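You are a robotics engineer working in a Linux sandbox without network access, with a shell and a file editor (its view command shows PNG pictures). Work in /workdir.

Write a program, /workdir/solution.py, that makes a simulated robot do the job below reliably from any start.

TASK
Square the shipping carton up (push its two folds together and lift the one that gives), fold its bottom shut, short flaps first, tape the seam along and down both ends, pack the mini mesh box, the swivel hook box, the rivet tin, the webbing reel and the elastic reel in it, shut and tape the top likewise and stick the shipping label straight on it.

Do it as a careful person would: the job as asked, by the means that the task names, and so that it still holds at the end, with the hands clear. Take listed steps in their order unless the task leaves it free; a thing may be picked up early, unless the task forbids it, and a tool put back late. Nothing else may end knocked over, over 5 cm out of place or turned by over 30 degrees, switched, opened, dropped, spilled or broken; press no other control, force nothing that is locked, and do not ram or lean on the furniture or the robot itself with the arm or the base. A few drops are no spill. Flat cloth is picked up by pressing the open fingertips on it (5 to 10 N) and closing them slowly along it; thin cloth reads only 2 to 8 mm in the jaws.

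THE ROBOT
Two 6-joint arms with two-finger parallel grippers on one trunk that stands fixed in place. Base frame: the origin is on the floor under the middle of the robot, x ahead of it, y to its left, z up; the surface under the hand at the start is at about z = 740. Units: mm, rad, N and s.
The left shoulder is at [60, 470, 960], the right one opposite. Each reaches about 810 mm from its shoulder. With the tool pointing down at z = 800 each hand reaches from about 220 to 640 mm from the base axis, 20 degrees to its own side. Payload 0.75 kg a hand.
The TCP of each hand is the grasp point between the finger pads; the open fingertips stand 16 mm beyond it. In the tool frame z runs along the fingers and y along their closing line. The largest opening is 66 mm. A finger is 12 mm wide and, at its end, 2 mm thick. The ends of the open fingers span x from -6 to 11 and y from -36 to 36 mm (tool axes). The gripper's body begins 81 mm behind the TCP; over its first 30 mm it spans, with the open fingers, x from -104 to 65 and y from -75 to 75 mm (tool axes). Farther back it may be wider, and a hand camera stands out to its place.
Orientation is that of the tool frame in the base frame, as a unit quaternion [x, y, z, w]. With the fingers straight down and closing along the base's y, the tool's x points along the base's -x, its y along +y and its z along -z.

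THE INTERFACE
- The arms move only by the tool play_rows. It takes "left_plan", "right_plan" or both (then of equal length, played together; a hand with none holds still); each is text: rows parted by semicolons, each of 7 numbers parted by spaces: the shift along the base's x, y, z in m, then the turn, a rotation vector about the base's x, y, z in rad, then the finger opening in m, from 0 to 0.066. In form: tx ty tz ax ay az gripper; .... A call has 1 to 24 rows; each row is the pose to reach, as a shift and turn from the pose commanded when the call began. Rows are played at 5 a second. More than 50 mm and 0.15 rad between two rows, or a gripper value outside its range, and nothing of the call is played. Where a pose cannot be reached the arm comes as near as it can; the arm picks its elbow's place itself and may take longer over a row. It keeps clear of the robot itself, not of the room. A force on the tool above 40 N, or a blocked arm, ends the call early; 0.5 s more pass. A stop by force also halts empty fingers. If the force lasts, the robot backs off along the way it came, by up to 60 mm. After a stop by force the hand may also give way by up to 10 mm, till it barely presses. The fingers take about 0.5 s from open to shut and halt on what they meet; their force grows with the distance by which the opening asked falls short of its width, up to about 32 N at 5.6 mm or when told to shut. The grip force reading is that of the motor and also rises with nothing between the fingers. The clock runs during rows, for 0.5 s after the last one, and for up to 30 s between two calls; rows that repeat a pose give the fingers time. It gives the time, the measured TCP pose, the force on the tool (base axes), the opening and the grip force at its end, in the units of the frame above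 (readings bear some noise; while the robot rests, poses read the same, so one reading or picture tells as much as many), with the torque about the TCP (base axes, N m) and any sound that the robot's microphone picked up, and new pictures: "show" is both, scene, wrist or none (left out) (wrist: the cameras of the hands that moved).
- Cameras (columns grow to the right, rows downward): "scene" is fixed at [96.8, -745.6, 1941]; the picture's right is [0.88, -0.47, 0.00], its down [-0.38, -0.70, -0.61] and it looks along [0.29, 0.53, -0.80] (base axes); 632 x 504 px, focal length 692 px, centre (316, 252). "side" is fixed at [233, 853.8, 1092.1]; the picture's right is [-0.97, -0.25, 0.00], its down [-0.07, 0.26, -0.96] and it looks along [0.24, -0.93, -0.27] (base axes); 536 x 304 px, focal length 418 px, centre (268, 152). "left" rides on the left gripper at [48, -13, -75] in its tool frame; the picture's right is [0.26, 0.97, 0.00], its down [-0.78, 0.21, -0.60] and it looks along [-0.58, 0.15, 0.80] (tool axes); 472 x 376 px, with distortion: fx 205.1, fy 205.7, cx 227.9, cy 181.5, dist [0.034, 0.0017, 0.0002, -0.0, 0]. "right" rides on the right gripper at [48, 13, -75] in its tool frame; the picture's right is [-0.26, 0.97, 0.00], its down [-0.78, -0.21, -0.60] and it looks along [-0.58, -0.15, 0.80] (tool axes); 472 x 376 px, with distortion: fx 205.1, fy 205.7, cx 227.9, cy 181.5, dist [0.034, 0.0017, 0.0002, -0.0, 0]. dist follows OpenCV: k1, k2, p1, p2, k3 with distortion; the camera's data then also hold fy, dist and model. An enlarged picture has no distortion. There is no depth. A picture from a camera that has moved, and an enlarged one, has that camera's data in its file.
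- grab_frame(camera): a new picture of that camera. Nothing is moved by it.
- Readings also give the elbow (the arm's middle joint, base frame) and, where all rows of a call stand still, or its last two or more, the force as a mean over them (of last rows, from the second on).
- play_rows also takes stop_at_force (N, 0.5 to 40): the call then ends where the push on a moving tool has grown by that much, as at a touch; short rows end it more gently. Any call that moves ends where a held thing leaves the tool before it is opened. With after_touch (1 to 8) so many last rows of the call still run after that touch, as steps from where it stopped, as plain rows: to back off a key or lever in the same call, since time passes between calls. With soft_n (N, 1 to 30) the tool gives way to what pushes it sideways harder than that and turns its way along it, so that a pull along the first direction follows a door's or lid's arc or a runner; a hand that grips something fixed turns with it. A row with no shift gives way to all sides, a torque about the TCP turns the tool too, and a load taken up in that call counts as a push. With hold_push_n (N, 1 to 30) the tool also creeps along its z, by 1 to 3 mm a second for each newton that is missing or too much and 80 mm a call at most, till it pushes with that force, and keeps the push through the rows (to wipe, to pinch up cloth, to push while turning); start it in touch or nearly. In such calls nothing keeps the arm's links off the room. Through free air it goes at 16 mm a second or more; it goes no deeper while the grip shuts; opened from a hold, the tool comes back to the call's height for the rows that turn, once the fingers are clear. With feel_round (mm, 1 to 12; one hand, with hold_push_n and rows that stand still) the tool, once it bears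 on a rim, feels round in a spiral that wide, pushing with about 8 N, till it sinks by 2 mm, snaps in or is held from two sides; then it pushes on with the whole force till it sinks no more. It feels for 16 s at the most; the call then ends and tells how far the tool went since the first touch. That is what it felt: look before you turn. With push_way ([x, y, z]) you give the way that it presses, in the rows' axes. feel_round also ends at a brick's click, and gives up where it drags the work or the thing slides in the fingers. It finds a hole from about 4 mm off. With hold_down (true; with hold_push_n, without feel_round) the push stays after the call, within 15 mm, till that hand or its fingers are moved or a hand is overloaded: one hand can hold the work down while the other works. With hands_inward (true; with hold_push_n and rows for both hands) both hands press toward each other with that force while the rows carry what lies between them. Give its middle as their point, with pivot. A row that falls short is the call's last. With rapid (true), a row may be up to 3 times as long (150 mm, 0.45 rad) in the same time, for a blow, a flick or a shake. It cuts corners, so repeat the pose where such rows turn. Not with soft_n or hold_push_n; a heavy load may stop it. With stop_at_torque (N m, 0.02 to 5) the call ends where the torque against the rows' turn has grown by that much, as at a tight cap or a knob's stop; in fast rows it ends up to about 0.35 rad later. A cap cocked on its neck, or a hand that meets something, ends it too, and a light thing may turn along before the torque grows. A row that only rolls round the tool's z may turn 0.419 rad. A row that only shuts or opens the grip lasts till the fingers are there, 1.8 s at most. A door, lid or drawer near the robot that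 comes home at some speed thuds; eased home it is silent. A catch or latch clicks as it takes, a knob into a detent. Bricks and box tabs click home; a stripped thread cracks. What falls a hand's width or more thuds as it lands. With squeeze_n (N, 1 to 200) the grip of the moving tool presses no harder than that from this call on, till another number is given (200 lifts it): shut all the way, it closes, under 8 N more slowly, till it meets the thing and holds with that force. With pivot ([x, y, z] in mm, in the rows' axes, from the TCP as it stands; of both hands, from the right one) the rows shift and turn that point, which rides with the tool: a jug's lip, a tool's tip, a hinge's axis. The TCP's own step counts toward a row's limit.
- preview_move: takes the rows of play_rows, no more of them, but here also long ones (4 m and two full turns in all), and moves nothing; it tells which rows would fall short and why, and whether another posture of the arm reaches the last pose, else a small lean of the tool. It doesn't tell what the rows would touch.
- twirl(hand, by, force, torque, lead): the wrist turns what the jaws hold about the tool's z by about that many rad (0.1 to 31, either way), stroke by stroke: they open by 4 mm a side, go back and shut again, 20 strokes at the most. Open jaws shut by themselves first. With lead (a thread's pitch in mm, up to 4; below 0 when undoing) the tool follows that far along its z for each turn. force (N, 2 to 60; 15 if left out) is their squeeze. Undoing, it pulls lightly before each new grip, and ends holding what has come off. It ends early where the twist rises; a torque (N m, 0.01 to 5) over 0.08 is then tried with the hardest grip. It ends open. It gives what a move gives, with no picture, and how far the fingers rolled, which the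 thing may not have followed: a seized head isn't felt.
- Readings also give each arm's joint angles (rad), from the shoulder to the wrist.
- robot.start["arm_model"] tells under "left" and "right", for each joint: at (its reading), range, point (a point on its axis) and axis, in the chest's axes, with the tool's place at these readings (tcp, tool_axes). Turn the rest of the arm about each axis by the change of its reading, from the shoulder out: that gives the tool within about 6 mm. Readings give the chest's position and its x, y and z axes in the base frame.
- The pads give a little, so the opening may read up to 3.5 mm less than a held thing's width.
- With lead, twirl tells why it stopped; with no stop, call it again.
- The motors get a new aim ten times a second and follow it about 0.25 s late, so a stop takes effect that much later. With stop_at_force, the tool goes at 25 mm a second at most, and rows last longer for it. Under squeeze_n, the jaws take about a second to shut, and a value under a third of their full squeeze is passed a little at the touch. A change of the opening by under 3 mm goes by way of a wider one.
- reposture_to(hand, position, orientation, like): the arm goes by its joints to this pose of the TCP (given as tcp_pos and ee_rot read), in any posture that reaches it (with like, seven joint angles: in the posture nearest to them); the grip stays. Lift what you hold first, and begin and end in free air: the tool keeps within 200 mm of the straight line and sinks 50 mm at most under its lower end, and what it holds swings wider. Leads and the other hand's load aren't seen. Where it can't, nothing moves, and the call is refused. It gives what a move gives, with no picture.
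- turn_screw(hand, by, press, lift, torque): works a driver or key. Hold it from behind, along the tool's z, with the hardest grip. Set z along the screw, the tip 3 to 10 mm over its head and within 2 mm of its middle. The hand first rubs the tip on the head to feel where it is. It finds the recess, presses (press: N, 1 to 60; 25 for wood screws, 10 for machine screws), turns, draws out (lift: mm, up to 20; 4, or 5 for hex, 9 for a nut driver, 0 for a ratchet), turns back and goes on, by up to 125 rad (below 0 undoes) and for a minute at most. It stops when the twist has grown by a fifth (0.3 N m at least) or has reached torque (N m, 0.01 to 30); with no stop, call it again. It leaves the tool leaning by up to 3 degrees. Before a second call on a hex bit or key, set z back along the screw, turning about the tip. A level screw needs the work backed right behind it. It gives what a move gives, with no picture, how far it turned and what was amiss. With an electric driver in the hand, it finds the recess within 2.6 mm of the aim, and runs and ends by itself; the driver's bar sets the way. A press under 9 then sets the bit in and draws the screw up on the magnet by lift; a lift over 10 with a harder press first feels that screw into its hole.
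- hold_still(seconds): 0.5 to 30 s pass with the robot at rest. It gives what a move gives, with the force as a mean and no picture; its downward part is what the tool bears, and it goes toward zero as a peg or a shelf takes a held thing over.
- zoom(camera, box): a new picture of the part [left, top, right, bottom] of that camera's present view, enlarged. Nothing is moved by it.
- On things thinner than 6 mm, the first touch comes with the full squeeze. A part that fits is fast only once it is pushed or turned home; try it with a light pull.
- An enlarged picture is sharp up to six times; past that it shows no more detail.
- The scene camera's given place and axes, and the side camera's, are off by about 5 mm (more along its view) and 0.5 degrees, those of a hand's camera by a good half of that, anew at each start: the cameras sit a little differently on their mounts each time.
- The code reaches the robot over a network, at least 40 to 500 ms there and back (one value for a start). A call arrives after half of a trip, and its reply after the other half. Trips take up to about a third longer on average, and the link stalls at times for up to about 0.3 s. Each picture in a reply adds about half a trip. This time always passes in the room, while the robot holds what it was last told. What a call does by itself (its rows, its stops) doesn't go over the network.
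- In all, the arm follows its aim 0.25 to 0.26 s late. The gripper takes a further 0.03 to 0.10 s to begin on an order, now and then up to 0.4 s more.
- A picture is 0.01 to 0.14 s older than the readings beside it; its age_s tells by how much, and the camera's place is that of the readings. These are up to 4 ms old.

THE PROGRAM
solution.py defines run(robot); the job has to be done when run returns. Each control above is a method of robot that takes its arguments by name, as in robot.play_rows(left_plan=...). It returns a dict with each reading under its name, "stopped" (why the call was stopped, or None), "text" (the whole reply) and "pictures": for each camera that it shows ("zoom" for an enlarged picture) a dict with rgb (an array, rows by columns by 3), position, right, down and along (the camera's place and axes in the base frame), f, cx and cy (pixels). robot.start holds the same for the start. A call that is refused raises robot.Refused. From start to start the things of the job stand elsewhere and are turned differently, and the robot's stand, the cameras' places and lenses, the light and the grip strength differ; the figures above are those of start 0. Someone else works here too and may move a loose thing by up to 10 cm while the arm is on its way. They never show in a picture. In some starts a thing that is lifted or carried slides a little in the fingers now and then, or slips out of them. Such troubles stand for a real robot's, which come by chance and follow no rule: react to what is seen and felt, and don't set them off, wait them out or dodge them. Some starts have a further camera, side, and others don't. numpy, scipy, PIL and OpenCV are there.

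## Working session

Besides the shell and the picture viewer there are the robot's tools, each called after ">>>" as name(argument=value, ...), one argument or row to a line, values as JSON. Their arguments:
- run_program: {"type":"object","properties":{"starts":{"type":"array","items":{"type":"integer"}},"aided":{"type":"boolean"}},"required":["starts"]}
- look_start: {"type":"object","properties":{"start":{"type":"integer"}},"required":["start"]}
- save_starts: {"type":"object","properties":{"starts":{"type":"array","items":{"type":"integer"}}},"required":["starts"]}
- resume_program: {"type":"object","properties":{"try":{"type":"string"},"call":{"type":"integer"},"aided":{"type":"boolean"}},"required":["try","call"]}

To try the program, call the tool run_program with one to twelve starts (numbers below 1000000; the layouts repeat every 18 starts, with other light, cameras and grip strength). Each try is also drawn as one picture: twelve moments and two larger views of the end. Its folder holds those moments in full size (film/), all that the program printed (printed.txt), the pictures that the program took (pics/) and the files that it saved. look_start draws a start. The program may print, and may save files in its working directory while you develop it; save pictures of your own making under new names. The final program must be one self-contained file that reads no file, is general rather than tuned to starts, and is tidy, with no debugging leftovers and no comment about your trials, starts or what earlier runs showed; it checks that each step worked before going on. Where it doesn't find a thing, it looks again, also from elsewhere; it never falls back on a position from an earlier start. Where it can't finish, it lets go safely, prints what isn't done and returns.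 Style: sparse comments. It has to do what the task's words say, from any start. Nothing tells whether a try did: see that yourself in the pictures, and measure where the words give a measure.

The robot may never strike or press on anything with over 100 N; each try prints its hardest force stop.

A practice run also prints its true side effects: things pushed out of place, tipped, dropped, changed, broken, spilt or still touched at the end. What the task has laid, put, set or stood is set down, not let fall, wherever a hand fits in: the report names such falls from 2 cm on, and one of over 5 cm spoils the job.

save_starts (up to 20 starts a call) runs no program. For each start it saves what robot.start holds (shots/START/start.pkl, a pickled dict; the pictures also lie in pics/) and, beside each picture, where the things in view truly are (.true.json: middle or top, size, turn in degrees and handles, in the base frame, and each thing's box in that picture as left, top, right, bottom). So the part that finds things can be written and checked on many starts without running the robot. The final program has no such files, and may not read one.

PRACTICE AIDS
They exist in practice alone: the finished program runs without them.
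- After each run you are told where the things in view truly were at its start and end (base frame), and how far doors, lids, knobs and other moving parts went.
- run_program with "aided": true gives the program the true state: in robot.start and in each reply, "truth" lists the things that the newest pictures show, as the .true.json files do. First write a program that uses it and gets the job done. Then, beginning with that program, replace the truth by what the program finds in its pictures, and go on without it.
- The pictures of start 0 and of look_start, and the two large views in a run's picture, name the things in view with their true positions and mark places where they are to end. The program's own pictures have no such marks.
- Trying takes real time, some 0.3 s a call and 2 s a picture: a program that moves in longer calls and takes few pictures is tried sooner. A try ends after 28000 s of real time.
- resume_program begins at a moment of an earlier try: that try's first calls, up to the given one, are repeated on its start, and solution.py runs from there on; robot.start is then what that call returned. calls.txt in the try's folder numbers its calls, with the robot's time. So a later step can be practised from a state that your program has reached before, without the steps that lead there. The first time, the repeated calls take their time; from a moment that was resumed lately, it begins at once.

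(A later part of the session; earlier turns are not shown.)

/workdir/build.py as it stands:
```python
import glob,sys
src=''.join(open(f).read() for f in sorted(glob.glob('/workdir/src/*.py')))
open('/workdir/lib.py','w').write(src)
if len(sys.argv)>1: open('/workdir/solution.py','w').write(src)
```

View /workdir/m.png

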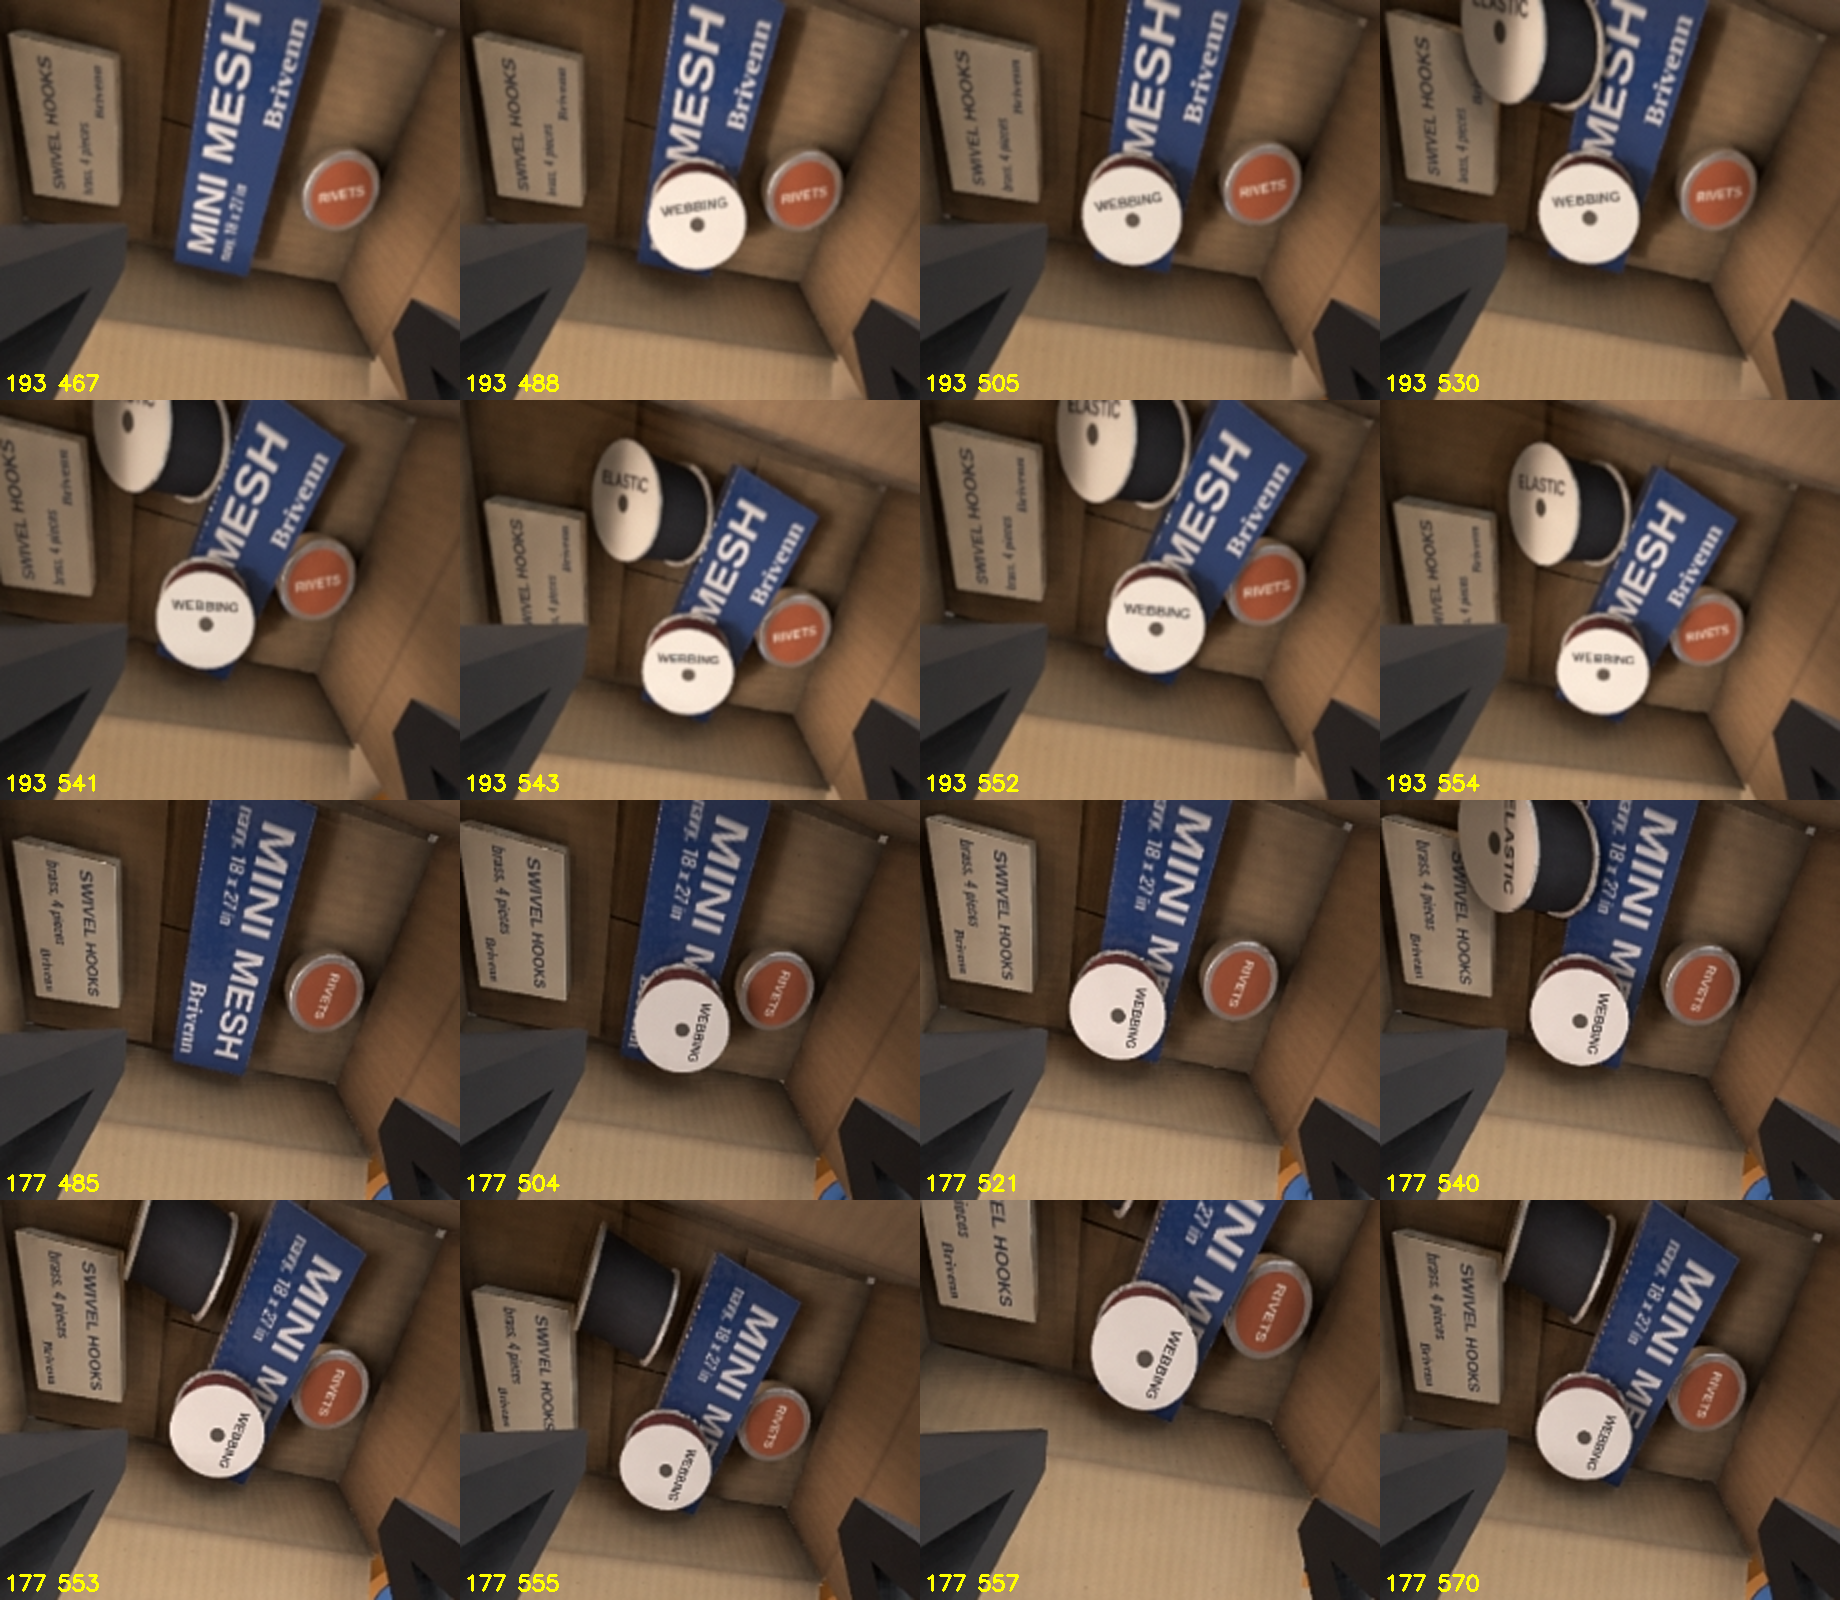

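```bash
cd /workdir && cp -r src src_111 && python3 build.py x && wc -l solution.py && awk 'length>120' solution.py | wc -l && grep -n "open(\|_log\|pickle\|truth\|instrument\|_wrap\|traceback\|^import\|^from" solution.py; grep -n "print(" solution.py; grep -n "#" solution.py | grep -v "# -----" | cut -c1-150 | head -40; python3 -c "import solution" && md5sum solution.py && cp solution.py clean_112.py
```

```text
2282 solution.py
0
2:import contextlib
3:import itertools
5:import cv2
6:import numpy as np
7:from scipy.optimize import least_squares
8:from scipy.spatial import cKDTree
9:from scipy.spatial.transform import Rotation
2277:        print('Finished, but %s.' % ' and '.join(job.faults) if job.faults else 'The carton is packed and labelled.')
2279:        print('Stopped: %s. Not done: %s.' % (trouble, ', '.join(what for what, _ in steps)))
664:# the gun's pose in each way that it can lie, from the point on the table under its roll
1095:# width, height, depth of the grip, tilt of the hand, and the place in the carton: along, across, floor
1193:        self.firm = False  # whether the tape needs a harder press down the near end
728ad4aa7c72fb1c62f6e8741de38bb1  solution.py
```

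>>> run_program(
  starts=[201,202,203,204,205,206,207,208,209,210,211,212],
)

```text
start 201: the program ran to its end; ended at 1427 s after 706 calls; force stops 0; side effects: none; picture: runs/112_start201/film.png
truly, at the start (base frame, mm): mini mesh box middle [550.0, 313.0, 762.0], turned 96.0 degrees; shipping carton inside top [445.0, 18.0, 828.0], turned -120.0 degrees; swivel hook box middle [639.0, 277.0, 757.0], turned 96.0 degrees; rivet tin middle [629.0, 379.0, 756.0], turned 96.0 degrees; webbing reel middle [726.0, 281.0, 759.0], turned 96.0 degrees; elastic reel middle [716.0, 381.0, 765.0], turned 96.0 degrees; shipping label middle [697.0, -386.0, 815.0], turned -78.0 degrees; shipping carton back bottom flap middle [319.0, -105.0, 752.0], turned to 0.0 degrees (shut 90.0, open 0.0); shipping carton right bottom flap middle [305.0, -138.0, 745.0], turned to -0.0 degrees (shut 90.0, open 0.0); shipping carton back wall middle [400.0, -152.0, 752.0], turned to 178.0 degrees (shut 90.0, open 0.0); shipping carton front bottom flap middle [402.0, 42.0, 742.0], turned to 0.0 degrees (shut 90.0, open 0.0); shipping carton left bottom flap middle [423.0, 71.0, 749.0], turned to 0.0 degrees (shut 90.0, open 0.0); shipping carton right wall middle [383.0, -182.0, 745.0], turned to 2.0 degrees (shut 90.0, open 0.0); shipping carton left wall middle [501.0, 27.0, 749.0], turned to 2.0 degrees (shut 90.0, open 0.0); shipping carton back top flap middle [482.0, -198.0, 752.0], turned to 0.0 degrees (shut 90.0, open 0.0); shipping carton right top flap middle [461.0, -227.0, 745.0], turned to -0.0 degrees (shut 90.0, open 0.0)
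truly, at the end (base frame, mm): shipping carton middle [307.0, -71.0, 792.0], turned 146.0 degrees; mini mesh box middle [354.0, 3.0, 761.0], turned 56.0 degrees; shipping carton inside top [355.0, 1.0, 748.0], turned 146.0 degrees; swivel hook box middle [278.0, 38.0, 760.0], turned 60.0 degrees; rivet tin middle [421.0, -52.0, 759.0], turned -26.0 degrees; webbing reel middle [335.0, -27.0, 794.0], turned -10.0 degrees; elastic reel middle [370.0, 27.0, 800.0], turned -34.0 degrees; shipping label middle [329.0, -32.0, 845.0], turned 56.0 degrees; blue tape gun middle [435.0, -407.0, 769.0], turned -2.0 degrees; shipping carton right top flap middle [289.0, 46.0, 839.0], turned to 89.9 degrees (shut 90.0, open 0.0); shipping carton back top flap middle [378.0, 39.0, 843.0], turned to 90.1 degrees (shut 90.0, open 0.0); shipping carton back wall middle [402.0, 74.0, 792.0], turned to 90.7 degrees (shut 90.0, open 0.0); shipping carton front top flap middle [331.0, -35.0, 843.0], turned to 90.2 degrees (shut 90.0, open 0.0); shipping carton left top flap middle [420.0, -42.0, 839.0], turned to 89.9 degrees (shut 90.0, open 0.0); shipping carton right wall middle [253.0, 69.0, 792.0], turned to 89.3 degrees (shut 90.0, open 0.0); shipping carton left wall middle [456.0, -66.0, 792.0], turned to 89.3 degrees (shut 90.0, open 0.0)
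truly, parts that move: shipping carton back bottom flap turns from 90 (shut) to 0 (open) degrees: 0 at the start, -1.4 to 90.3 on the way, 90 at the end; shipping carton right bottom flap turns from 90 (shut) to 0 (open) degrees: -0 at the start, -0 to 142.2 on the way, 89.7 at the end; shipping carton back wall turns from 90 (shut) to 0 (open) degrees: 178 at the start, 45 to 178 on the way, 90.7 at the end; shipping carton front bottom flap turns from 90 (shut) to 0 (open) degrees: 0 at the start, -1.4 to 90.3 on the way, 90 at the end; shipping carton left bottom flap turns from 90 (shut) to 0 (open) degrees: 0 at the start, 0 to 146 on the way, 89.7 at the end; shipping carton right wall turns from 90 (shut) to 0 (open) degrees: 2 at the start, 2 to 135.1 on the way, 89.3 at the end; shipping carton left wall turns from 90 (shut) to 0 (open) degrees: 2 at the start, 2 to 135.1 on the way, 89.3 at the end; shipping carton back top flap turns from 90 (shut) to 0 (open) degrees: 0 at the start, -77.1 to 90.3 on the way, 90.1 at the end
The carton is packed and labelled.

start 202: the program ran to its end; ended at 1351 s after 686 calls; force stops 0; side effects: none; picture: runs/112_start202/film.png
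truly, at the start (base frame, mm): shipping carton middle [401.0, -1.0, 742.0], turned -95.0 degrees; mini mesh box middle [512.0, 334.0, 762.0], turned 74.0 degrees; shipping carton inside top [356.0, 4.0, 828.0], turned -95.0 degrees; swivel hook box middle [582.0, 267.0, 757.0], turned 74.0 degrees; rivet tin middle [609.0, 365.0, 756.0], turned 74.0 degrees; webbing reel middle [664.0, 239.0, 759.0], turned 74.0 degrees; elastic reel middle [691.0, 335.0, 765.0], turned 74.0 degrees; shipping label middle [657.0, -380.0, 815.0], turned -90.0 degrees; shipping carton back bottom flap middle [291.0, -161.0, 752.0], turned to 0.0 degrees (shut 90.0, open 0.0); shipping carton back wall middle [385.0, -170.0, 752.0], turned to 178.0 degrees (shut 90.0, open 0.0); shipping carton front bottom flap middle [307.0, 8.0, 742.0], turned to 0.0 degrees (shut 90.0, open 0.0); navy mesh sample middle [359.0, 655.0, 757.0]; shipping carton left bottom flap middle [314.0, 43.0, 749.0], turned to 0.0 degrees (shut 90.0, open 0.0); shipping carton right bottom flap middle [292.0, -196.0, 745.0], turned to -0.0 degrees (shut 90.0, open 0.0); shipping carton left wall middle [404.0, 34.0, 749.0], turned to 2.0 degrees (shut 90.0, open 0.0); shipping carton right wall middle [381.0, -205.0, 745.0], turned to 2.0 degrees (shut 90.0, open 0.0)
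truly, at the end (base frame, mm): shipping carton middle [316.0, -84.0, 792.0], turned 146.0 degrees; mini mesh box middle [365.0, -12.0, 761.0], turned -125.0 degrees; shipping carton inside top [364.0, -12.0, 748.0], turned 146.0 degrees; swivel hook box middle [289.0, 23.0, 760.0], turned 60.0 degrees; rivet tin middle [422.0, -62.0, 759.0], turned -59.0 degrees; webbing reel middle [345.0, -35.0, 794.0], turned -35.0 degrees; elastic reel middle [380.0, 12.0, 800.0], turned -35.0 degrees; shipping label middle [340.0, -46.0, 845.0], turned 56.0 degrees; blue tape gun middle [419.0, -381.0, 769.0], turned -1.0 degrees; shipping carton front top flap middle [340.0, -48.0, 843.0], turned to 90.2 degrees (shut 90.0, open 0.0); shipping carton left top flap middle [429.0, -56.0, 839.0], turned to 89.9 degrees (shut 90.0, open 0.0); shipping carton right top flap middle [299.0, 33.0, 839.0], turned to 89.9 degrees (shut 90.0, open 0.0); shipping carton left wall middle [465.0, -80.0, 792.0], turned to 89.3 degrees (shut 90.0, open 0.0); shipping carton back top flap middle [387.0, 25.0, 843.0], turned to 90.1 degrees (shut 90.0, open 0.0); shipping carton back wall middle [412.0, 61.0, 792.0], turned to 90.7 degrees (shut 90.0, open 0.0); picking tray middle [600.0, 314.0, 746.0], turned 76.0 degrees
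truly, parts that move: shipping carton back bottom flap turns from 90 (shut) to 0 (open) degrees: 0 at the start, -1.5 to 90.3 on the way, 90 at the end; shipping carton back wall turns from 90 (shut) to 0 (open) degrees: 178 at the start, 45 to 178 on the way, 90.7 at the end; shipping carton front bottom flap turns from 90 (shut) to 0 (open) degrees: 0 at the start, -1 to 90.3 on the way, 90 at the end; shipping carton left bottom flap turns from 90 (shut) to 0 (open) degrees: 0 at the start, 0 to 146.3 on the way, 89.7 at the end; shipping carton right bottom flap turns from 90 (shut) to 0 (open) degrees: -0 at the start, -0 to 142.8 on the way, 89.7 at the end; shipping carton left wall turns from 90 (shut) to 0 (open) degrees: 2 at the start, 2 to 135 on the way, 89.3 at the end; shipping carton right wall turns from 90 (shut) to 0 (open) degrees: 2 at the start, 2 to 135 on the way, 89.3 at the end; shipping carton back top flap turns from 90 (shut) to 0 (open) degrees: 0 at the start, -76.3 to 90.3 on the way, 90.1 at the end
The carton is packed and labelled.

start 203: the program ran to its end; ended at 1346 s after 703 calls; force stops 0; side effects: none; picture: runs/112_start203/film.png
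truly, at the start (base frame, mm): shipping carton middle [315.0, -4.0, 742.0], turned -85.0 degrees; mini mesh box middle [648.0, 250.0, 762.0], turned -86.0 degrees; shipping carton inside top [270.0, -8.0, 828.0], turned -85.0 degrees; swivel hook box middle [560.0, 290.0, 757.0], turned -86.0 degrees; rivet tin middle [567.0, 188.0, 756.0], turned -86.0 degrees; webbing reel middle [473.0, 289.0, 759.0], turned -86.0 degrees; elastic reel middle [479.0, 189.0, 765.0], turned -86.0 degrees; shipping label middle [706.0, -410.0, 815.0], turned -89.0 degrees; shipping carton back wall middle [329.0, -174.0, 752.0], turned to 178.0 degrees (shut 90.0, open 0.0); shipping carton back top flap middle [423.0, -166.0, 752.0], turned to 0.0 degrees (shut 90.0, open 0.0); shipping carton right wall middle [332.0, -209.0, 745.0], turned to 2.0 degrees (shut 90.0, open 0.0); shipping carton back bottom flap middle [236.0, -182.0, 752.0], turned to 0.0 degrees (shut 90.0, open 0.0); shipping carton left wall middle [312.0, 31.0, 749.0], turned to 2.0 degrees (shut 90.0, open 0.0); shipping carton front top flap middle [408.0, 3.0, 742.0], turned to 0.0 degrees (shut 90.0, open 0.0); shipping carton right top flap middle [422.0, -201.0, 745.0], turned to -0.0 degrees (shut 90.0, open 0.0); shipping carton left top flap middle [402.0, 38.0, 749.0], turned to 0.0 degrees (shut 90.0, open 0.0)
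truly, at the end (base frame, mm): shipping carton middle [311.0, -84.0, 792.0], turned 147.0 degrees; mini mesh box middle [355.0, -10.0, 761.0], turned -124.0 degrees; shipping carton inside top [358.0, -11.0, 748.0], turned 147.0 degrees; swivel hook box middle [278.0, 26.0, 760.0], turned -120.0 degrees; rivet tin middle [418.0, -65.0, 759.0], turned 168.0 degrees; webbing reel middle [337.0, -36.0, 794.0], turned 170.0 degrees; elastic reel middle [368.0, 16.0, 800.0], turned 169.0 degrees; shipping label middle [331.0, -42.0, 845.0], turned 56.0 degrees; blue tape gun middle [488.0, -377.0, 769.0], turned -19.0 degrees; shipping carton front top flap middle [334.0, -47.0, 843.0], turned to 90.2 degrees (shut 90.0, open 0.0); shipping carton left top flap middle [423.0, -54.0, 839.0], turned to 89.9 degrees (shut 90.0, open 0.0); shipping carton right top flap middle [292.0, 33.0, 839.0], turned to 89.9 degrees (shut 90.0, open 0.0); shipping carton back top flap middle [381.0, 27.0, 843.0], turned to 90.1 degrees (shut 90.0, open 0.0); picking tray middle [560.0, 243.0, 746.0], turned -85.0 degrees; shipping carton back wall middle [404.0, 63.0, 792.0], turned to 90.7 degrees (shut 90.0, open 0.0); shipping carton left wall middle [459.0, -77.0, 792.0], turned to 89.3 degrees (shut 90.0, open 0.0)
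truly, parts that move: shipping carton back wall turns from 90 (shut) to 0 (open) degrees: 178 at the start, 45 to 178 on the way, 90.7 at the end; shipping carton back top flap turns from 90 (shut) to 0 (open) degrees: 0 at the start, -76.8 to 90.3 on the way, 90.1 at the end; shipping carton right wall turns from 90 (shut) to 0 (open) degrees: 2 at the start, 2 to 135 on the way, 89.3 at the end; shipping carton back bottom flap turns from 90 (shut) to 0 (open) degrees: 0 at the start, -1.4 to 90.3 on the way, 90 at the end; shipping carton left wall turns from 90 (shut) to 0 (open) degrees: 2 at the start, 2 to 135 on the way, 89.3 at the end; shipping carton front top flap turns from 90 (shut) to 0 (open) degrees: 0 at the start, -75.3 to 90.3 on the way, 90.2 at the end; shipping carton right top flap turns from 90 (shut) to 0 (open) degrees: -0 at the start, -0 to 139.3 on the way, 89.9 at the end; shipping carton left top flap turns from 90 (shut) to 0 (open) degrees: 0 at the start, 0 to 141.3 on the way, 89.9 at the end
The carton is packed and labelled.

start 204: the program ran to its end; ended at 1497 s after 691 calls; force stops 0; side effects: picking tray was pushed out of place; picture: runs/112_start204/film.png
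truly, at the start (base frame, mm): shipping carton middle [405.0, 79.0, 742.0], turned -94.0 degrees; mini mesh box middle [651.0, 349.0, 762.0], turned -87.0 degrees; shipping carton inside top [360.0, 82.0, 828.0], turned -94.0 degrees; swivel hook box middle [563.0, 389.0, 757.0], turned -87.0 degrees; rivet tin middle [569.0, 287.0, 756.0], turned -87.0 degrees; webbing reel middle [476.0, 389.0, 759.0], turned -87.0 degrees; elastic reel middle [482.0, 289.0, 765.0], turned -87.0 degrees; shipping label middle [689.0, -343.0, 815.0], turned -91.0 degrees; shipping carton back bottom flap middle [299.0, -84.0, 752.0], turned to 0.0 degrees (shut 90.0, open 0.0); shipping carton back wall middle [393.0, -90.0, 752.0], turned to 178.0 degrees (shut 90.0, open 0.0); shipping carton left bottom flap middle [317.0, 120.0, 749.0], turned to 0.0 degrees (shut 90.0, open 0.0); shipping carton front bottom flap middle [311.0, 86.0, 742.0], turned to 0.0 degrees (shut 90.0, open 0.0); shipping carton left wall middle [407.0, 114.0, 749.0], turned to 2.0 degrees (shut 90.0, open 0.0); shipping carton back top flap middle [487.0, -97.0, 752.0], turned to 0.0 degrees (shut 90.0, open 0.0); shipping carton left top flap middle [497.0, 108.0, 749.0], turned to 0.0 degrees (shut 90.0, open 0.0); picking tray middle [561.0, 344.0, 746.0], turned -87.0 degrees
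truly, at the end (base frame, mm): shipping carton middle [315.0, 177.0, 792.0], turned 62.0 degrees; mini mesh box middle [396.0, 141.0, 761.0], turned 152.0 degrees; shipping carton inside top [392.0, 137.0, 748.0], turned 62.0 degrees; swivel hook box middle [422.0, 219.0, 760.0], turned 156.0 degrees; rivet tin middle [345.0, 69.0, 759.0], turned 84.0 degrees; webbing reel middle [364.0, 154.0, 794.0], turned 65.0 degrees; elastic reel middle [423.0, 124.0, 800.0], turned 86.0 degrees; shipping label middle [689.0, -343.0, 815.0], turned -91.0 degrees; shipping carton front top flap middle [308.0, 181.0, 885.0], turned to -11.1 degrees (shut 90.0, open 0.0); shipping carton right top flap middle [430.0, 207.0, 841.0], turned to 87.9 degrees (shut 90.0, open 0.0); shipping carton right wall middle [450.0, 245.0, 792.0], turned to 89.4 degrees (shut 90.0, open 0.0); blue tape gun middle [428.0, -311.0, 769.0], turned -4.0 degrees; shipping carton back top flap middle [439.0, 114.0, 869.0], turned to 53.1 degrees (shut 90.0, open 0.0); picking tray middle [485.0, 403.0, 746.0], turned -86.0 degrees; shipping carton left top flap middle [356.0, 68.0, 841.0], turned to 87.1 degrees (shut 90.0, open 0.0); shipping carton front bottom flap middle [354.0, 157.0, 742.0], turned to 90.0 degrees (shut 90.0, open 0.0)
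truly, parts that move: shipping carton back bottom flap turns from 90 (shut) to 0 (open) degrees: 0 at the start, -1.5 to 90.3 on the way, 90 at the end; shipping carton back wall turns from 90 (shut) to 0 (open) degrees: 178 at the start, 45 to 178 on the way, 90.6 at the end; shipping carton left bottom flap turns from 90 (shut) to 0 (open) degrees: 0 at the start, 0 to 147.2 on the way, 89.7 at the end; shipping carton front bottom flap turns from 90 (shut) to 0 (open) degrees: 0 at the start, -1.4 to 90.3 on the way, 90 at the end; shipping carton left wall turns from 90 (shut) to 0 (open) degrees: 2 at the start, 2 to 135 on the way, 89.4 at the end; shipping carton back top flap turns from 90 (shut) to 0 (open) degrees: 0 at the start, -76.6 to 90.3 on the way, 53.1 at the end; shipping carton left top flap turns from 90 (shut) to 0 (open) degrees: 0 at the start, 0 to 141.3 on the way, 87.1 at the end; shipping carton front top flap turns from 90 (shut) to 0 (open) degrees: 0 at the start, -76.1 to 90.3 on the way, -11.1 at the end
Stopped: the right hand cannot reach [ 462. -329.  891.]. Not done: taping the top, labelling, putting the tray back.

start 205: the program ran to its end; ended at 1196 s after 652 calls; force stops 0; side effects: none; picture: runs/112_start205/film.png
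truly, at the start (base frame, mm): shipping carton middle [479.0, 42.0, 742.0], turned -102.0 degrees; mini mesh box middle [376.0, 383.0, 762.0], turned 80.0 degrees; shipping carton inside top [435.0, 52.0, 828.0], turned -102.0 degrees; swivel hook box middle [452.0, 324.0, 757.0], turned 80.0 degrees; rivet tin middle [470.0, 424.0, 756.0], turned 80.0 degrees; webbing reel middle [536.0, 303.0, 759.0], turned 80.0 degrees; elastic reel middle [554.0, 402.0, 765.0], turned 80.0 degrees; shipping label middle [716.0, -348.0, 815.0], turned -89.0 degrees; shipping carton back bottom flap middle [351.0, -104.0, 752.0], turned to 0.0 degrees (shut 90.0, open 0.0); shipping carton front bottom flap middle [387.0, 62.0, 742.0], turned to 0.0 degrees (shut 90.0, open 0.0); shipping carton left bottom flap middle [398.0, 96.0, 749.0], turned to 0.0 degrees (shut 90.0, open 0.0); shipping carton back wall middle [443.0, -124.0, 752.0], turned to 178.0 degrees (shut 90.0, open 0.0); shipping carton left wall middle [486.0, 77.0, 749.0], turned to 2.0 degrees (shut 90.0, open 0.0); shipping carton back top flap middle [534.0, -144.0, 752.0], turned to 0.0 degrees (shut 90.0, open 0.0); shipping carton front top flap middle [571.0, 22.0, 742.0], turned to 0.0 degrees (shut 90.0, open 0.0); shipping carton left top flap middle [574.0, 57.0, 749.0], turned to 0.0 degrees (shut 90.0, open 0.0)
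truly, at the end (base frame, mm): shipping carton middle [301.0, -66.0, 792.0], turned 148.0 degrees; mini mesh box middle [344.0, 9.0, 761.0], turned 57.0 degrees; shipping carton inside top [347.0, 8.0, 748.0], turned 148.0 degrees; swivel hook box middle [275.0, 36.0, 760.0], turned 63.0 degrees; rivet tin middle [412.0, -44.0, 759.0], turned -29.0 degrees; webbing reel middle [332.0, -13.0, 794.0], turned -34.0 degrees; elastic reel middle [364.0, 35.0, 800.0], turned -34.0 degrees; shipping label middle [319.0, -28.0, 845.0], turned 59.0 degrees; blue tape gun middle [468.0, -353.0, 769.0], turned -5.0 degrees; picking tray middle [464.0, 367.0, 746.0], turned 80.0 degrees; shipping carton back top flap middle [368.0, 46.0, 843.0], turned to 90.1 degrees (shut 90.0, open 0.0); shipping carton back wall middle [391.0, 83.0, 792.0], turned to 90.7 degrees (shut 90.0, open 0.0); shipping carton right top flap middle [279.0, 50.0, 839.0], turned to 89.9 degrees (shut 90.0, open 0.0); shipping carton front top flap middle [324.0, -29.0, 843.0], turned to 90.2 degrees (shut 90.0, open 0.0); shipping carton right wall middle [243.0, 73.0, 792.0], turned to 89.3 degrees (shut 90.0, open 0.0); shipping carton left top flap middle [412.0, -34.0, 839.0], turned to 89.9 degrees (shut 90.0, open 0.0)
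truly, parts that move: shipping carton back bottom flap turns from 90 (shut) to 0 (open) degrees: 0 at the start, -1.4 to 90.3 on the way, 90 at the end; shipping carton front bottom flap turns from 90 (shut) to 0 (open) degrees: 0 at the start, -1.4 to 90.3 on the way, 90 at the end; shipping carton left bottom flap turns from 90 (shut) to 0 (open) degrees: 0 at the start, 0 to 146.6 on the way, 89.7 at the end; shipping carton back wall turns from 90 (shut) to 0 (open) degrees: 178 at the start, 45 to 178 on the way, 90.7 at the end; shipping carton left wall turns from 90 (shut) to 0 (open) degrees: 2 at the start, 2 to 135 on the way, 89.3 at the end; shipping carton back top flap turns from 90 (shut) to 0 (open) degrees: 0 at the start, -75.6 to 90.3 on the way, 90.1 at the end; shipping carton front top flap turns from 90 (shut) to 0 (open) degrees: 0 at the start, -76.9 to 90.3 on the way, 90.2 at the end; shipping carton left top flap turns from 90 (shut) to 0 (open) degrees: 0 at the start, 0 to 141.3 on the way, 89.9 at the end
The carton is packed and labelled.

start 206: the program ran to its end; ended at 1454 s after 711 calls; force stops 0; side effects: none; picture: runs/112_start206/film.png
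truly, at the start (base frame, mm): shipping carton middle [452.0, 128.0, 742.0], turned -118.0 degrees; mini mesh box middle [483.0, 398.0, 762.0], turned 93.0 degrees; shipping carton inside top [413.0, 149.0, 828.0], turned -118.0 degrees; swivel hook box middle [570.0, 357.0, 757.0], turned 93.0 degrees; rivet tin middle [565.0, 459.0, 756.0], turned 93.0 degrees; webbing reel middle [658.0, 357.0, 759.0], turned 93.0 degrees; elastic reel middle [653.0, 457.0, 765.0], turned 93.0 degrees; shipping label middle [644.0, -300.0, 815.0], turned -93.0 degrees; shipping carton back bottom flap middle [288.0, 23.0, 752.0], turned to 0.0 degrees (shut 90.0, open 0.0); shipping carton right bottom flap middle [275.0, -10.0, 745.0], turned to -0.0 degrees (shut 90.0, open 0.0); shipping carton back wall middle [371.0, -22.0, 752.0], turned to 178.0 degrees (shut 90.0, open 0.0); shipping carton right wall middle [354.0, -53.0, 745.0], turned to 2.0 degrees (shut 90.0, open 0.0); shipping carton back top flap middle [453.0, -66.0, 752.0], turned to 0.0 degrees (shut 90.0, open 0.0); shipping carton right top flap middle [433.0, -95.0, 745.0], turned to -0.0 degrees (shut 90.0, open 0.0); shipping carton front bottom flap middle [369.0, 173.0, 742.0], turned to 0.0 degrees (shut 90.0, open 0.0); shipping carton left bottom flap middle [390.0, 202.0, 749.0], turned to 0.0 degrees (shut 90.0, open 0.0)
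truly, at the end (base frame, mm): shipping carton middle [315.0, -90.0, 792.0], turned 145.0 degrees; mini mesh box middle [364.0, -14.0, 761.0], turned 54.0 degrees; shipping carton inside top [365.0, -19.0, 748.0], turned 145.0 degrees; swivel hook box middle [284.0, 21.0, 760.0], turned 59.0 degrees; rivet tin middle [413.0, -62.0, 759.0], turned -35.0 degrees; webbing reel middle [347.0, -40.0, 794.0], turned -36.0 degrees; elastic reel middle [383.0, 10.0, 800.0], turned -40.0 degrees; shipping label middle [337.0, -50.0, 845.0], turned 55.0 degrees; blue tape gun middle [390.0, -283.0, 769.0], turned 41.0 degrees; shipping carton front top flap middle [340.0, -54.0, 843.0], turned to 90.2 degrees (shut 90.0, open 0.0); shipping carton left top flap middle [428.0, -64.0, 839.0], turned to 89.9 degrees (shut 90.0, open 0.0); picking tray middle [575.0, 408.0, 746.0], turned 93.0 degrees; shipping carton left wall middle [464.0, -88.0, 792.0], turned to 89.3 degrees (shut 90.0, open 0.0); shipping carton back top flap middle [389.0, 18.0, 843.0], turned to 90.1 degrees (shut 90.0, open 0.0); shipping carton back wall middle [414.0, 53.0, 792.0], turned to 90.7 degrees (shut 90.0, open 0.0); shipping carton left bottom flap middle [428.0, -64.0, 745.0], turned to 89.7 degrees (shut 90.0, open 0.0)
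truly, parts that move: shipping carton back bottom flap turns from 90 (shut) to 0 (open) degrees: 0 at the start, -1.4 to 90.3 on the way, 90 at the end; shipping carton right bottom flap turns from 90 (shut) to 0 (open) degrees: -0 at the start, -0 to 143.4 on the way, 89.7 at the end; shipping carton back wall turns from 90 (shut) to 0 (open) degrees: 178 at the start, 45 to 178 on the way, 90.7 at the end; shipping carton right wall turns from 90 (shut) to 0 (open) degrees: 2 at the start, 2 to 135 on the way, 89.3 at the end; shipping carton back top flap turns from 90 (shut) to 0 (open) degrees: 0 at the start, -74.4 to 90.3 on the way, 90.1 at the end; shipping carton right top flap turns from 90 (shut) to 0 (open) degrees: -0 at the start, -0 to 139.3 on the way, 89.9 at the end; shipping carton front bottom flap turns from 90 (shut) to 0 (open) degrees: 0 at the start, -1.4 to 90.3 on the way, 90 at the end; shipping carton left bottom flap turns from 90 (shut) to 0 (open) degrees: 0 at the start, 0 to 145.4 on the way, 89.7 at the end
The carton is packed and labelled.

start 207: the program ran to its end; ended at 1506 s after 674 calls; force stops 0; side effects: none; picture: runs/112_start207/film.png
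truly, at the start (base frame, mm): shipping carton middle [473.0, 58.0, 742.0], turned -86.0 degrees; mini mesh box middle [523.0, 319.0, 762.0], turned -92.0 degrees; shipping carton inside top [428.0, 55.0, 828.0], turned -86.0 degrees; swivel hook box middle [440.0, 368.0, 757.0], turned -92.0 degrees; rivet tin middle [436.0, 266.0, 756.0], turned -92.0 degrees; webbing reel middle [354.0, 376.0, 759.0], turned -92.0 degrees; elastic reel middle [349.0, 276.0, 765.0], turned -92.0 degrees; shipping label middle [671.0, -377.0, 815.0], turned -62.0 degrees; picking tray middle [433.0, 323.0, 746.0], turned -92.0 degrees; shipping carton back bottom flap middle [391.0, -118.0, 752.0], turned to 0.0 degrees (shut 90.0, open 0.0); shipping carton front bottom flap middle [379.0, 52.0, 742.0], turned to 0.0 degrees (shut 90.0, open 0.0); shipping carton left bottom flap middle [380.0, 87.0, 749.0], turned to 0.0 degrees (shut 90.0, open 0.0); shipping carton right bottom flap middle [397.0, -153.0, 745.0], turned to -0.0 degrees (shut 90.0, open 0.0); shipping carton left wall middle [470.0, 93.0, 749.0], turned to 2.0 degrees (shut 90.0, open 0.0); shipping carton left top flap middle [560.0, 100.0, 749.0], turned to 0.0 degrees (shut 90.0, open 0.0); shipping carton back wall middle [484.0, -111.0, 752.0], turned to 178.0 degrees (shut 90.0, open 0.0)
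truly, at the end (base frame, mm): shipping carton middle [297.0, -76.0, 792.0], turned 144.0 degrees; mini mesh box middle [346.0, -3.0, 761.0], turned -126.0 degrees; shipping carton inside top [347.0, -6.0, 748.0], turned 144.0 degrees; swivel hook box middle [272.0, 31.0, 760.0], turned 58.0 degrees; rivet tin middle [408.0, -61.0, 759.0], turned 166.0 degrees; webbing reel middle [326.0, -30.0, 794.0], turned 149.0 degrees; elastic reel middle [365.0, 20.0, 800.0], turned 168.0 degrees; shipping label middle [320.0, -37.0, 845.0], turned 54.0 degrees; blue tape gun middle [441.0, -324.0, 769.0], turned 5.0 degrees; picking tray middle [435.0, 324.0, 746.0], turned -92.0 degrees; shipping carton left top flap middle [410.0, -52.0, 839.0], turned to 89.9 degrees (shut 90.0, open 0.0); shipping carton front top flap middle [322.0, -41.0, 843.0], turned to 90.2 degrees (shut 90.0, open 0.0); shipping carton back top flap middle [371.0, 31.0, 843.0], turned to 90.1 degrees (shut 90.0, open 0.0); shipping carton back wall middle [396.0, 66.0, 792.0], turned to 90.8 degrees (shut 90.0, open 0.0); shipping carton left wall middle [446.0, -76.0, 792.0], turned to 89.2 degrees (shut 90.0, open 0.0); shipping carton left bottom flap middle [410.0, -52.0, 745.0], turned to 89.7 degrees (shut 90.0, open 0.0)
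truly, parts that move: shipping carton back bottom flap turns from 90 (shut) to 0 (open) degrees: 0 at the start, -1.4 to 90.3 on the way, 90 at the end; shipping carton front bottom flap turns from 90 (shut) to 0 (open) degrees: 0 at the start, -1.4 to 90.3 on the way, 90 at the end; shipping carton left bottom flap turns from 90 (shut) to 0 (open) degrees: 0 at the start, 0 to 146.4 on the way, 89.7 at the end; shipping carton right bottom flap turns from 90 (shut) to 0 (open) degrees: -0 at the start, -0 to 144 on the way, 89.7 at the end; shipping carton left wall turns from 90 (shut) to 0 (open) degrees: 2 at the start, 2 to 135 on the way, 89.2 at the end; shipping carton left top flap turns from 90 (shut) to 0 (open) degrees: 0 at the start, 0 to 141.3 on the way, 89.9 at the end; shipping carton back wall turns from 90 (shut) to 0 (open) degrees: 178 at the start, 45 to 178 on the way, 90.8 at the end; shipping carton front top flap turns from 90 (shut) to 0 (open) degrees: 0 at the start, -77.1 to 90.3 on the way, 90.2 at the end
The carton is packed and labelled.

start 208: the program ran to its end; ended at 1277 s after 705 calls; force stops 0; side effects: none; picture: runs/112_start208/film.png
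truly, at the start (base frame, mm): shipping carton middle [385.0, 102.0, 742.0], turned -102.0 degrees; mini mesh box middle [605.0, 254.0, 762.0], turned 180.0 degrees; shipping carton inside top [341.0, 111.0, 828.0], turned -102.0 degrees; swivel hook box middle [650.0, 339.0, 757.0], turned 180.0 degrees; rivet tin middle [548.0, 339.0, 756.0], turned 180.0 degrees; webbing reel middle [655.0, 426.0, 759.0], turned 180.0 degrees; elastic reel middle [555.0, 426.0, 765.0], turned 180.0 degrees; shipping label middle [607.0, -333.0, 815.0], turned -76.0 degrees; shipping carton back bottom flap middle [258.0, -45.0, 752.0], turned to 0.0 degrees (shut 90.0, open 0.0); shipping carton back wall middle [349.0, -64.0, 752.0], turned to 178.0 degrees (shut 90.0, open 0.0); shipping carton left bottom flap middle [304.0, 155.0, 749.0], turned to 0.0 degrees (shut 90.0, open 0.0); shipping carton left wall middle [392.0, 136.0, 749.0], turned to 2.0 degrees (shut 90.0, open 0.0); shipping carton front bottom flap middle [293.0, 122.0, 742.0], turned to 0.0 degrees (shut 90.0, open 0.0); shipping carton back top flap middle [441.0, -84.0, 752.0], turned to 0.0 degrees (shut 90.0, open 0.0); shipping carton left top flap middle [480.0, 118.0, 749.0], turned to 0.0 degrees (shut 90.0, open 0.0); shipping carton front top flap middle [477.0, 82.0, 742.0], turned to 0.0 degrees (shut 90.0, open 0.0)
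truly, at the end (base frame, mm): shipping carton middle [319.0, -86.0, 792.0], turned 145.0 degrees; mini mesh box middle [370.0, -11.0, 761.0], turned 54.0 degrees; shipping carton inside top [369.0, -16.0, 748.0], turned 145.0 degrees; swivel hook box middle [294.0, 22.0, 760.0], turned 58.0 degrees; rivet tin middle [428.0, -67.0, 759.0], turned 56.0 degrees; webbing reel middle [348.0, -39.0, 794.0], turned 49.0 degrees; elastic reel middle [386.0, 8.0, 800.0], turned 54.0 degrees; shipping label middle [346.0, -48.0, 845.0], turned 55.0 degrees; blue tape gun middle [354.0, -298.0, 769.0], turned -18.0 degrees; shipping carton front top flap middle [344.0, -51.0, 843.0], turned to 90.2 degrees (shut 90.0, open 0.0); shipping carton left top flap middle [432.0, -61.0, 839.0], turned to 89.9 degrees (shut 90.0, open 0.0); shipping carton right top flap middle [304.0, 31.0, 839.0], turned to 89.9 degrees (shut 90.0, open 0.0); shipping carton left wall middle [468.0, -85.0, 792.0], turned to 89.2 degrees (shut 90.0, open 0.0); shipping carton back top flap middle [393.0, 21.0, 843.0], turned to 90.1 degrees (shut 90.0, open 0.0); shipping carton back wall middle [418.0, 57.0, 792.0], turned to 90.8 degrees (shut 90.0, open 0.0); shipping carton right wall middle [269.0, 56.0, 792.0], turned to 89.2 degrees (shut 90.0, open 0.0)
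truly, parts that move: shipping carton back bottom flap turns from 90 (shut) to 0 (open) degrees: 0 at the start, -1.6 to 90.3 on the way, 90 at the end; shipping carton back wall turns from 90 (shut) to 0 (open) degrees: 178 at the start, 45 to 178 on the way, 90.8 at the end; shipping carton left bottom flap turns from 90 (shut) to 0 (open) degrees: 0 at the start, 0 to 145.9 on the way, 89.7 at the end; shipping carton left wall turns from 90 (shut) to 0 (open) degrees: 2 at the start, 2 to 135 on the way, 89.2 at the end; shipping carton front bottom flap turns from 90 (shut) to 0 (open) degrees: 0 at the start, -1.4 to 90.3 on the way, 90 at the end; shipping carton back top flap turns from 90 (shut) to 0 (open) degrees: 0 at the start, -74.5 to 90.3 on the way, 90.1 at the end; shipping carton left top flap turns from 90 (shut) to 0 (open) degrees: 0 at the start, 0 to 141.3 on the way, 89.9 at the end; shipping carton front top flap turns from 90 (shut) to 0 (open) degrees: 0 at the start, -76.9 to 90.3 on the way, 90.2 at the end
The carton is packed and labelled.

start 209: the program ran to its end; ended at 1270 s after 676 calls; force stops 0; side effects: none; picture: runs/112_start209/film.png
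truly, at the start (base frame, mm): shipping carton middle [464.0, 30.0, 742.0], turned -93.0 degrees; mini mesh box middle [734.0, 326.0, 762.0], turned -110.0 degrees; shipping carton inside top [419.0, 32.0, 828.0], turned -93.0 degrees; swivel hook box middle [669.0, 398.0, 757.0], turned -110.0 degrees; rivet tin middle [634.0, 302.0, 756.0], turned -110.0 degrees; webbing reel middle [589.0, 432.0, 759.0], turned -110.0 degrees; elastic reel middle [555.0, 338.0, 765.0], turned -110.0 degrees; shipping label middle [672.0, -344.0, 815.0], turned -126.0 degrees; navy mesh sample middle [359.0, 705.0, 757.0]; shipping carton front bottom flap middle [370.0, 35.0, 742.0], turned to 0.0 degrees (shut 90.0, open 0.0); shipping carton back bottom flap middle [360.0, -134.0, 752.0], turned to 0.0 degrees (shut 90.0, open 0.0); shipping carton left bottom flap middle [376.0, 70.0, 749.0], turned to 0.0 degrees (shut 90.0, open 0.0); shipping carton right bottom flap middle [362.0, -170.0, 745.0], turned to -0.0 degrees (shut 90.0, open 0.0); shipping carton back wall middle [454.0, -140.0, 752.0], turned to 178.0 degrees (shut 90.0, open 0.0); shipping carton left wall middle [465.0, 65.0, 749.0], turned to 2.0 degrees (shut 90.0, open 0.0); shipping carton left top flap middle [555.0, 60.0, 749.0], turned to 0.0 degrees (shut 90.0, open 0.0)
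truly, at the end (base frame, mm): shipping carton middle [314.0, -79.0, 792.0], turned 144.0 degrees; mini mesh box middle [366.0, -9.0, 761.0], turned 53.0 degrees; shipping carton inside top [366.0, -9.0, 748.0], turned 144.0 degrees; swivel hook box middle [289.0, 31.0, 760.0], turned 58.0 degrees; rivet tin middle [428.0, -67.0, 759.0], turned 145.0 degrees; webbing reel middle [346.0, -33.0, 794.0], turned 120.0 degrees; elastic reel middle [382.0, 17.0, 800.0], turned 139.0 degrees; shipping label middle [339.0, -40.0, 845.0], turned 53.0 degrees; blue tape gun middle [427.0, -352.0, 769.0], turned 3.0 degrees; shipping carton front top flap middle [340.0, -44.0, 843.0], turned to 90.2 degrees (shut 90.0, open 0.0); shipping carton left top flap middle [428.0, -55.0, 839.0], turned to 89.9 degrees (shut 90.0, open 0.0); shipping carton right top flap middle [302.0, 39.0, 839.0], turned to 89.9 degrees (shut 90.0, open 0.0); shipping carton left wall middle [463.0, -80.0, 792.0], turned to 89.2 degrees (shut 90.0, open 0.0); shipping carton back top flap middle [390.0, 27.0, 843.0], turned to 90.1 degrees (shut 90.0, open 0.0); shipping carton back wall middle [415.0, 62.0, 792.0], turned to 90.8 degrees (shut 90.0, open 0.0); shipping carton right wall middle [267.0, 64.0, 792.0], turned to 89.2 degrees (shut 90.0, open 0.0)
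truly, parts that move: shipping carton front bottom flap turns from 90 (shut) to 0 (open) degrees: 0 at the start, -1.4 to 90.3 on the way, 90 at the end; shipping carton back bottom flap turns from 90 (shut) to 0 (open) degrees: 0 at the start, -1.5 to 90.3 on the way, 90 at the end; shipping carton left bottom flap turns from 90 (shut) to 0 (open) degrees: 0 at the start, 0 to 145.6 on the way, 89.7 at the end; shipping carton right bottom flap turns from 90 (shut) to 0 (open) degrees: -0 at the start, -0 to 143.3 on the way, 89.7 at the end; shipping carton back wall turns from 90 (shut) to 0 (open) degrees: 178 at the start, 45 to 178 on the way, 90.8 at the end; shipping carton left wall turns from 90 (shut) to 0 (open) degrees: 2 at the start, 2 to 135 on the way, 89.2 at the end; shipping carton left top flap turns from 90 (shut) to 0 (open) degrees: 0 at the start, 0 to 141.3 on the way, 89.9 at the end; shipping carton front top flap turns from 90 (shut) to 0 (open) degrees: 0 at the start, -75.9 to 90.3 on the way, 90.2 at the end
The carton is packed and labelled.

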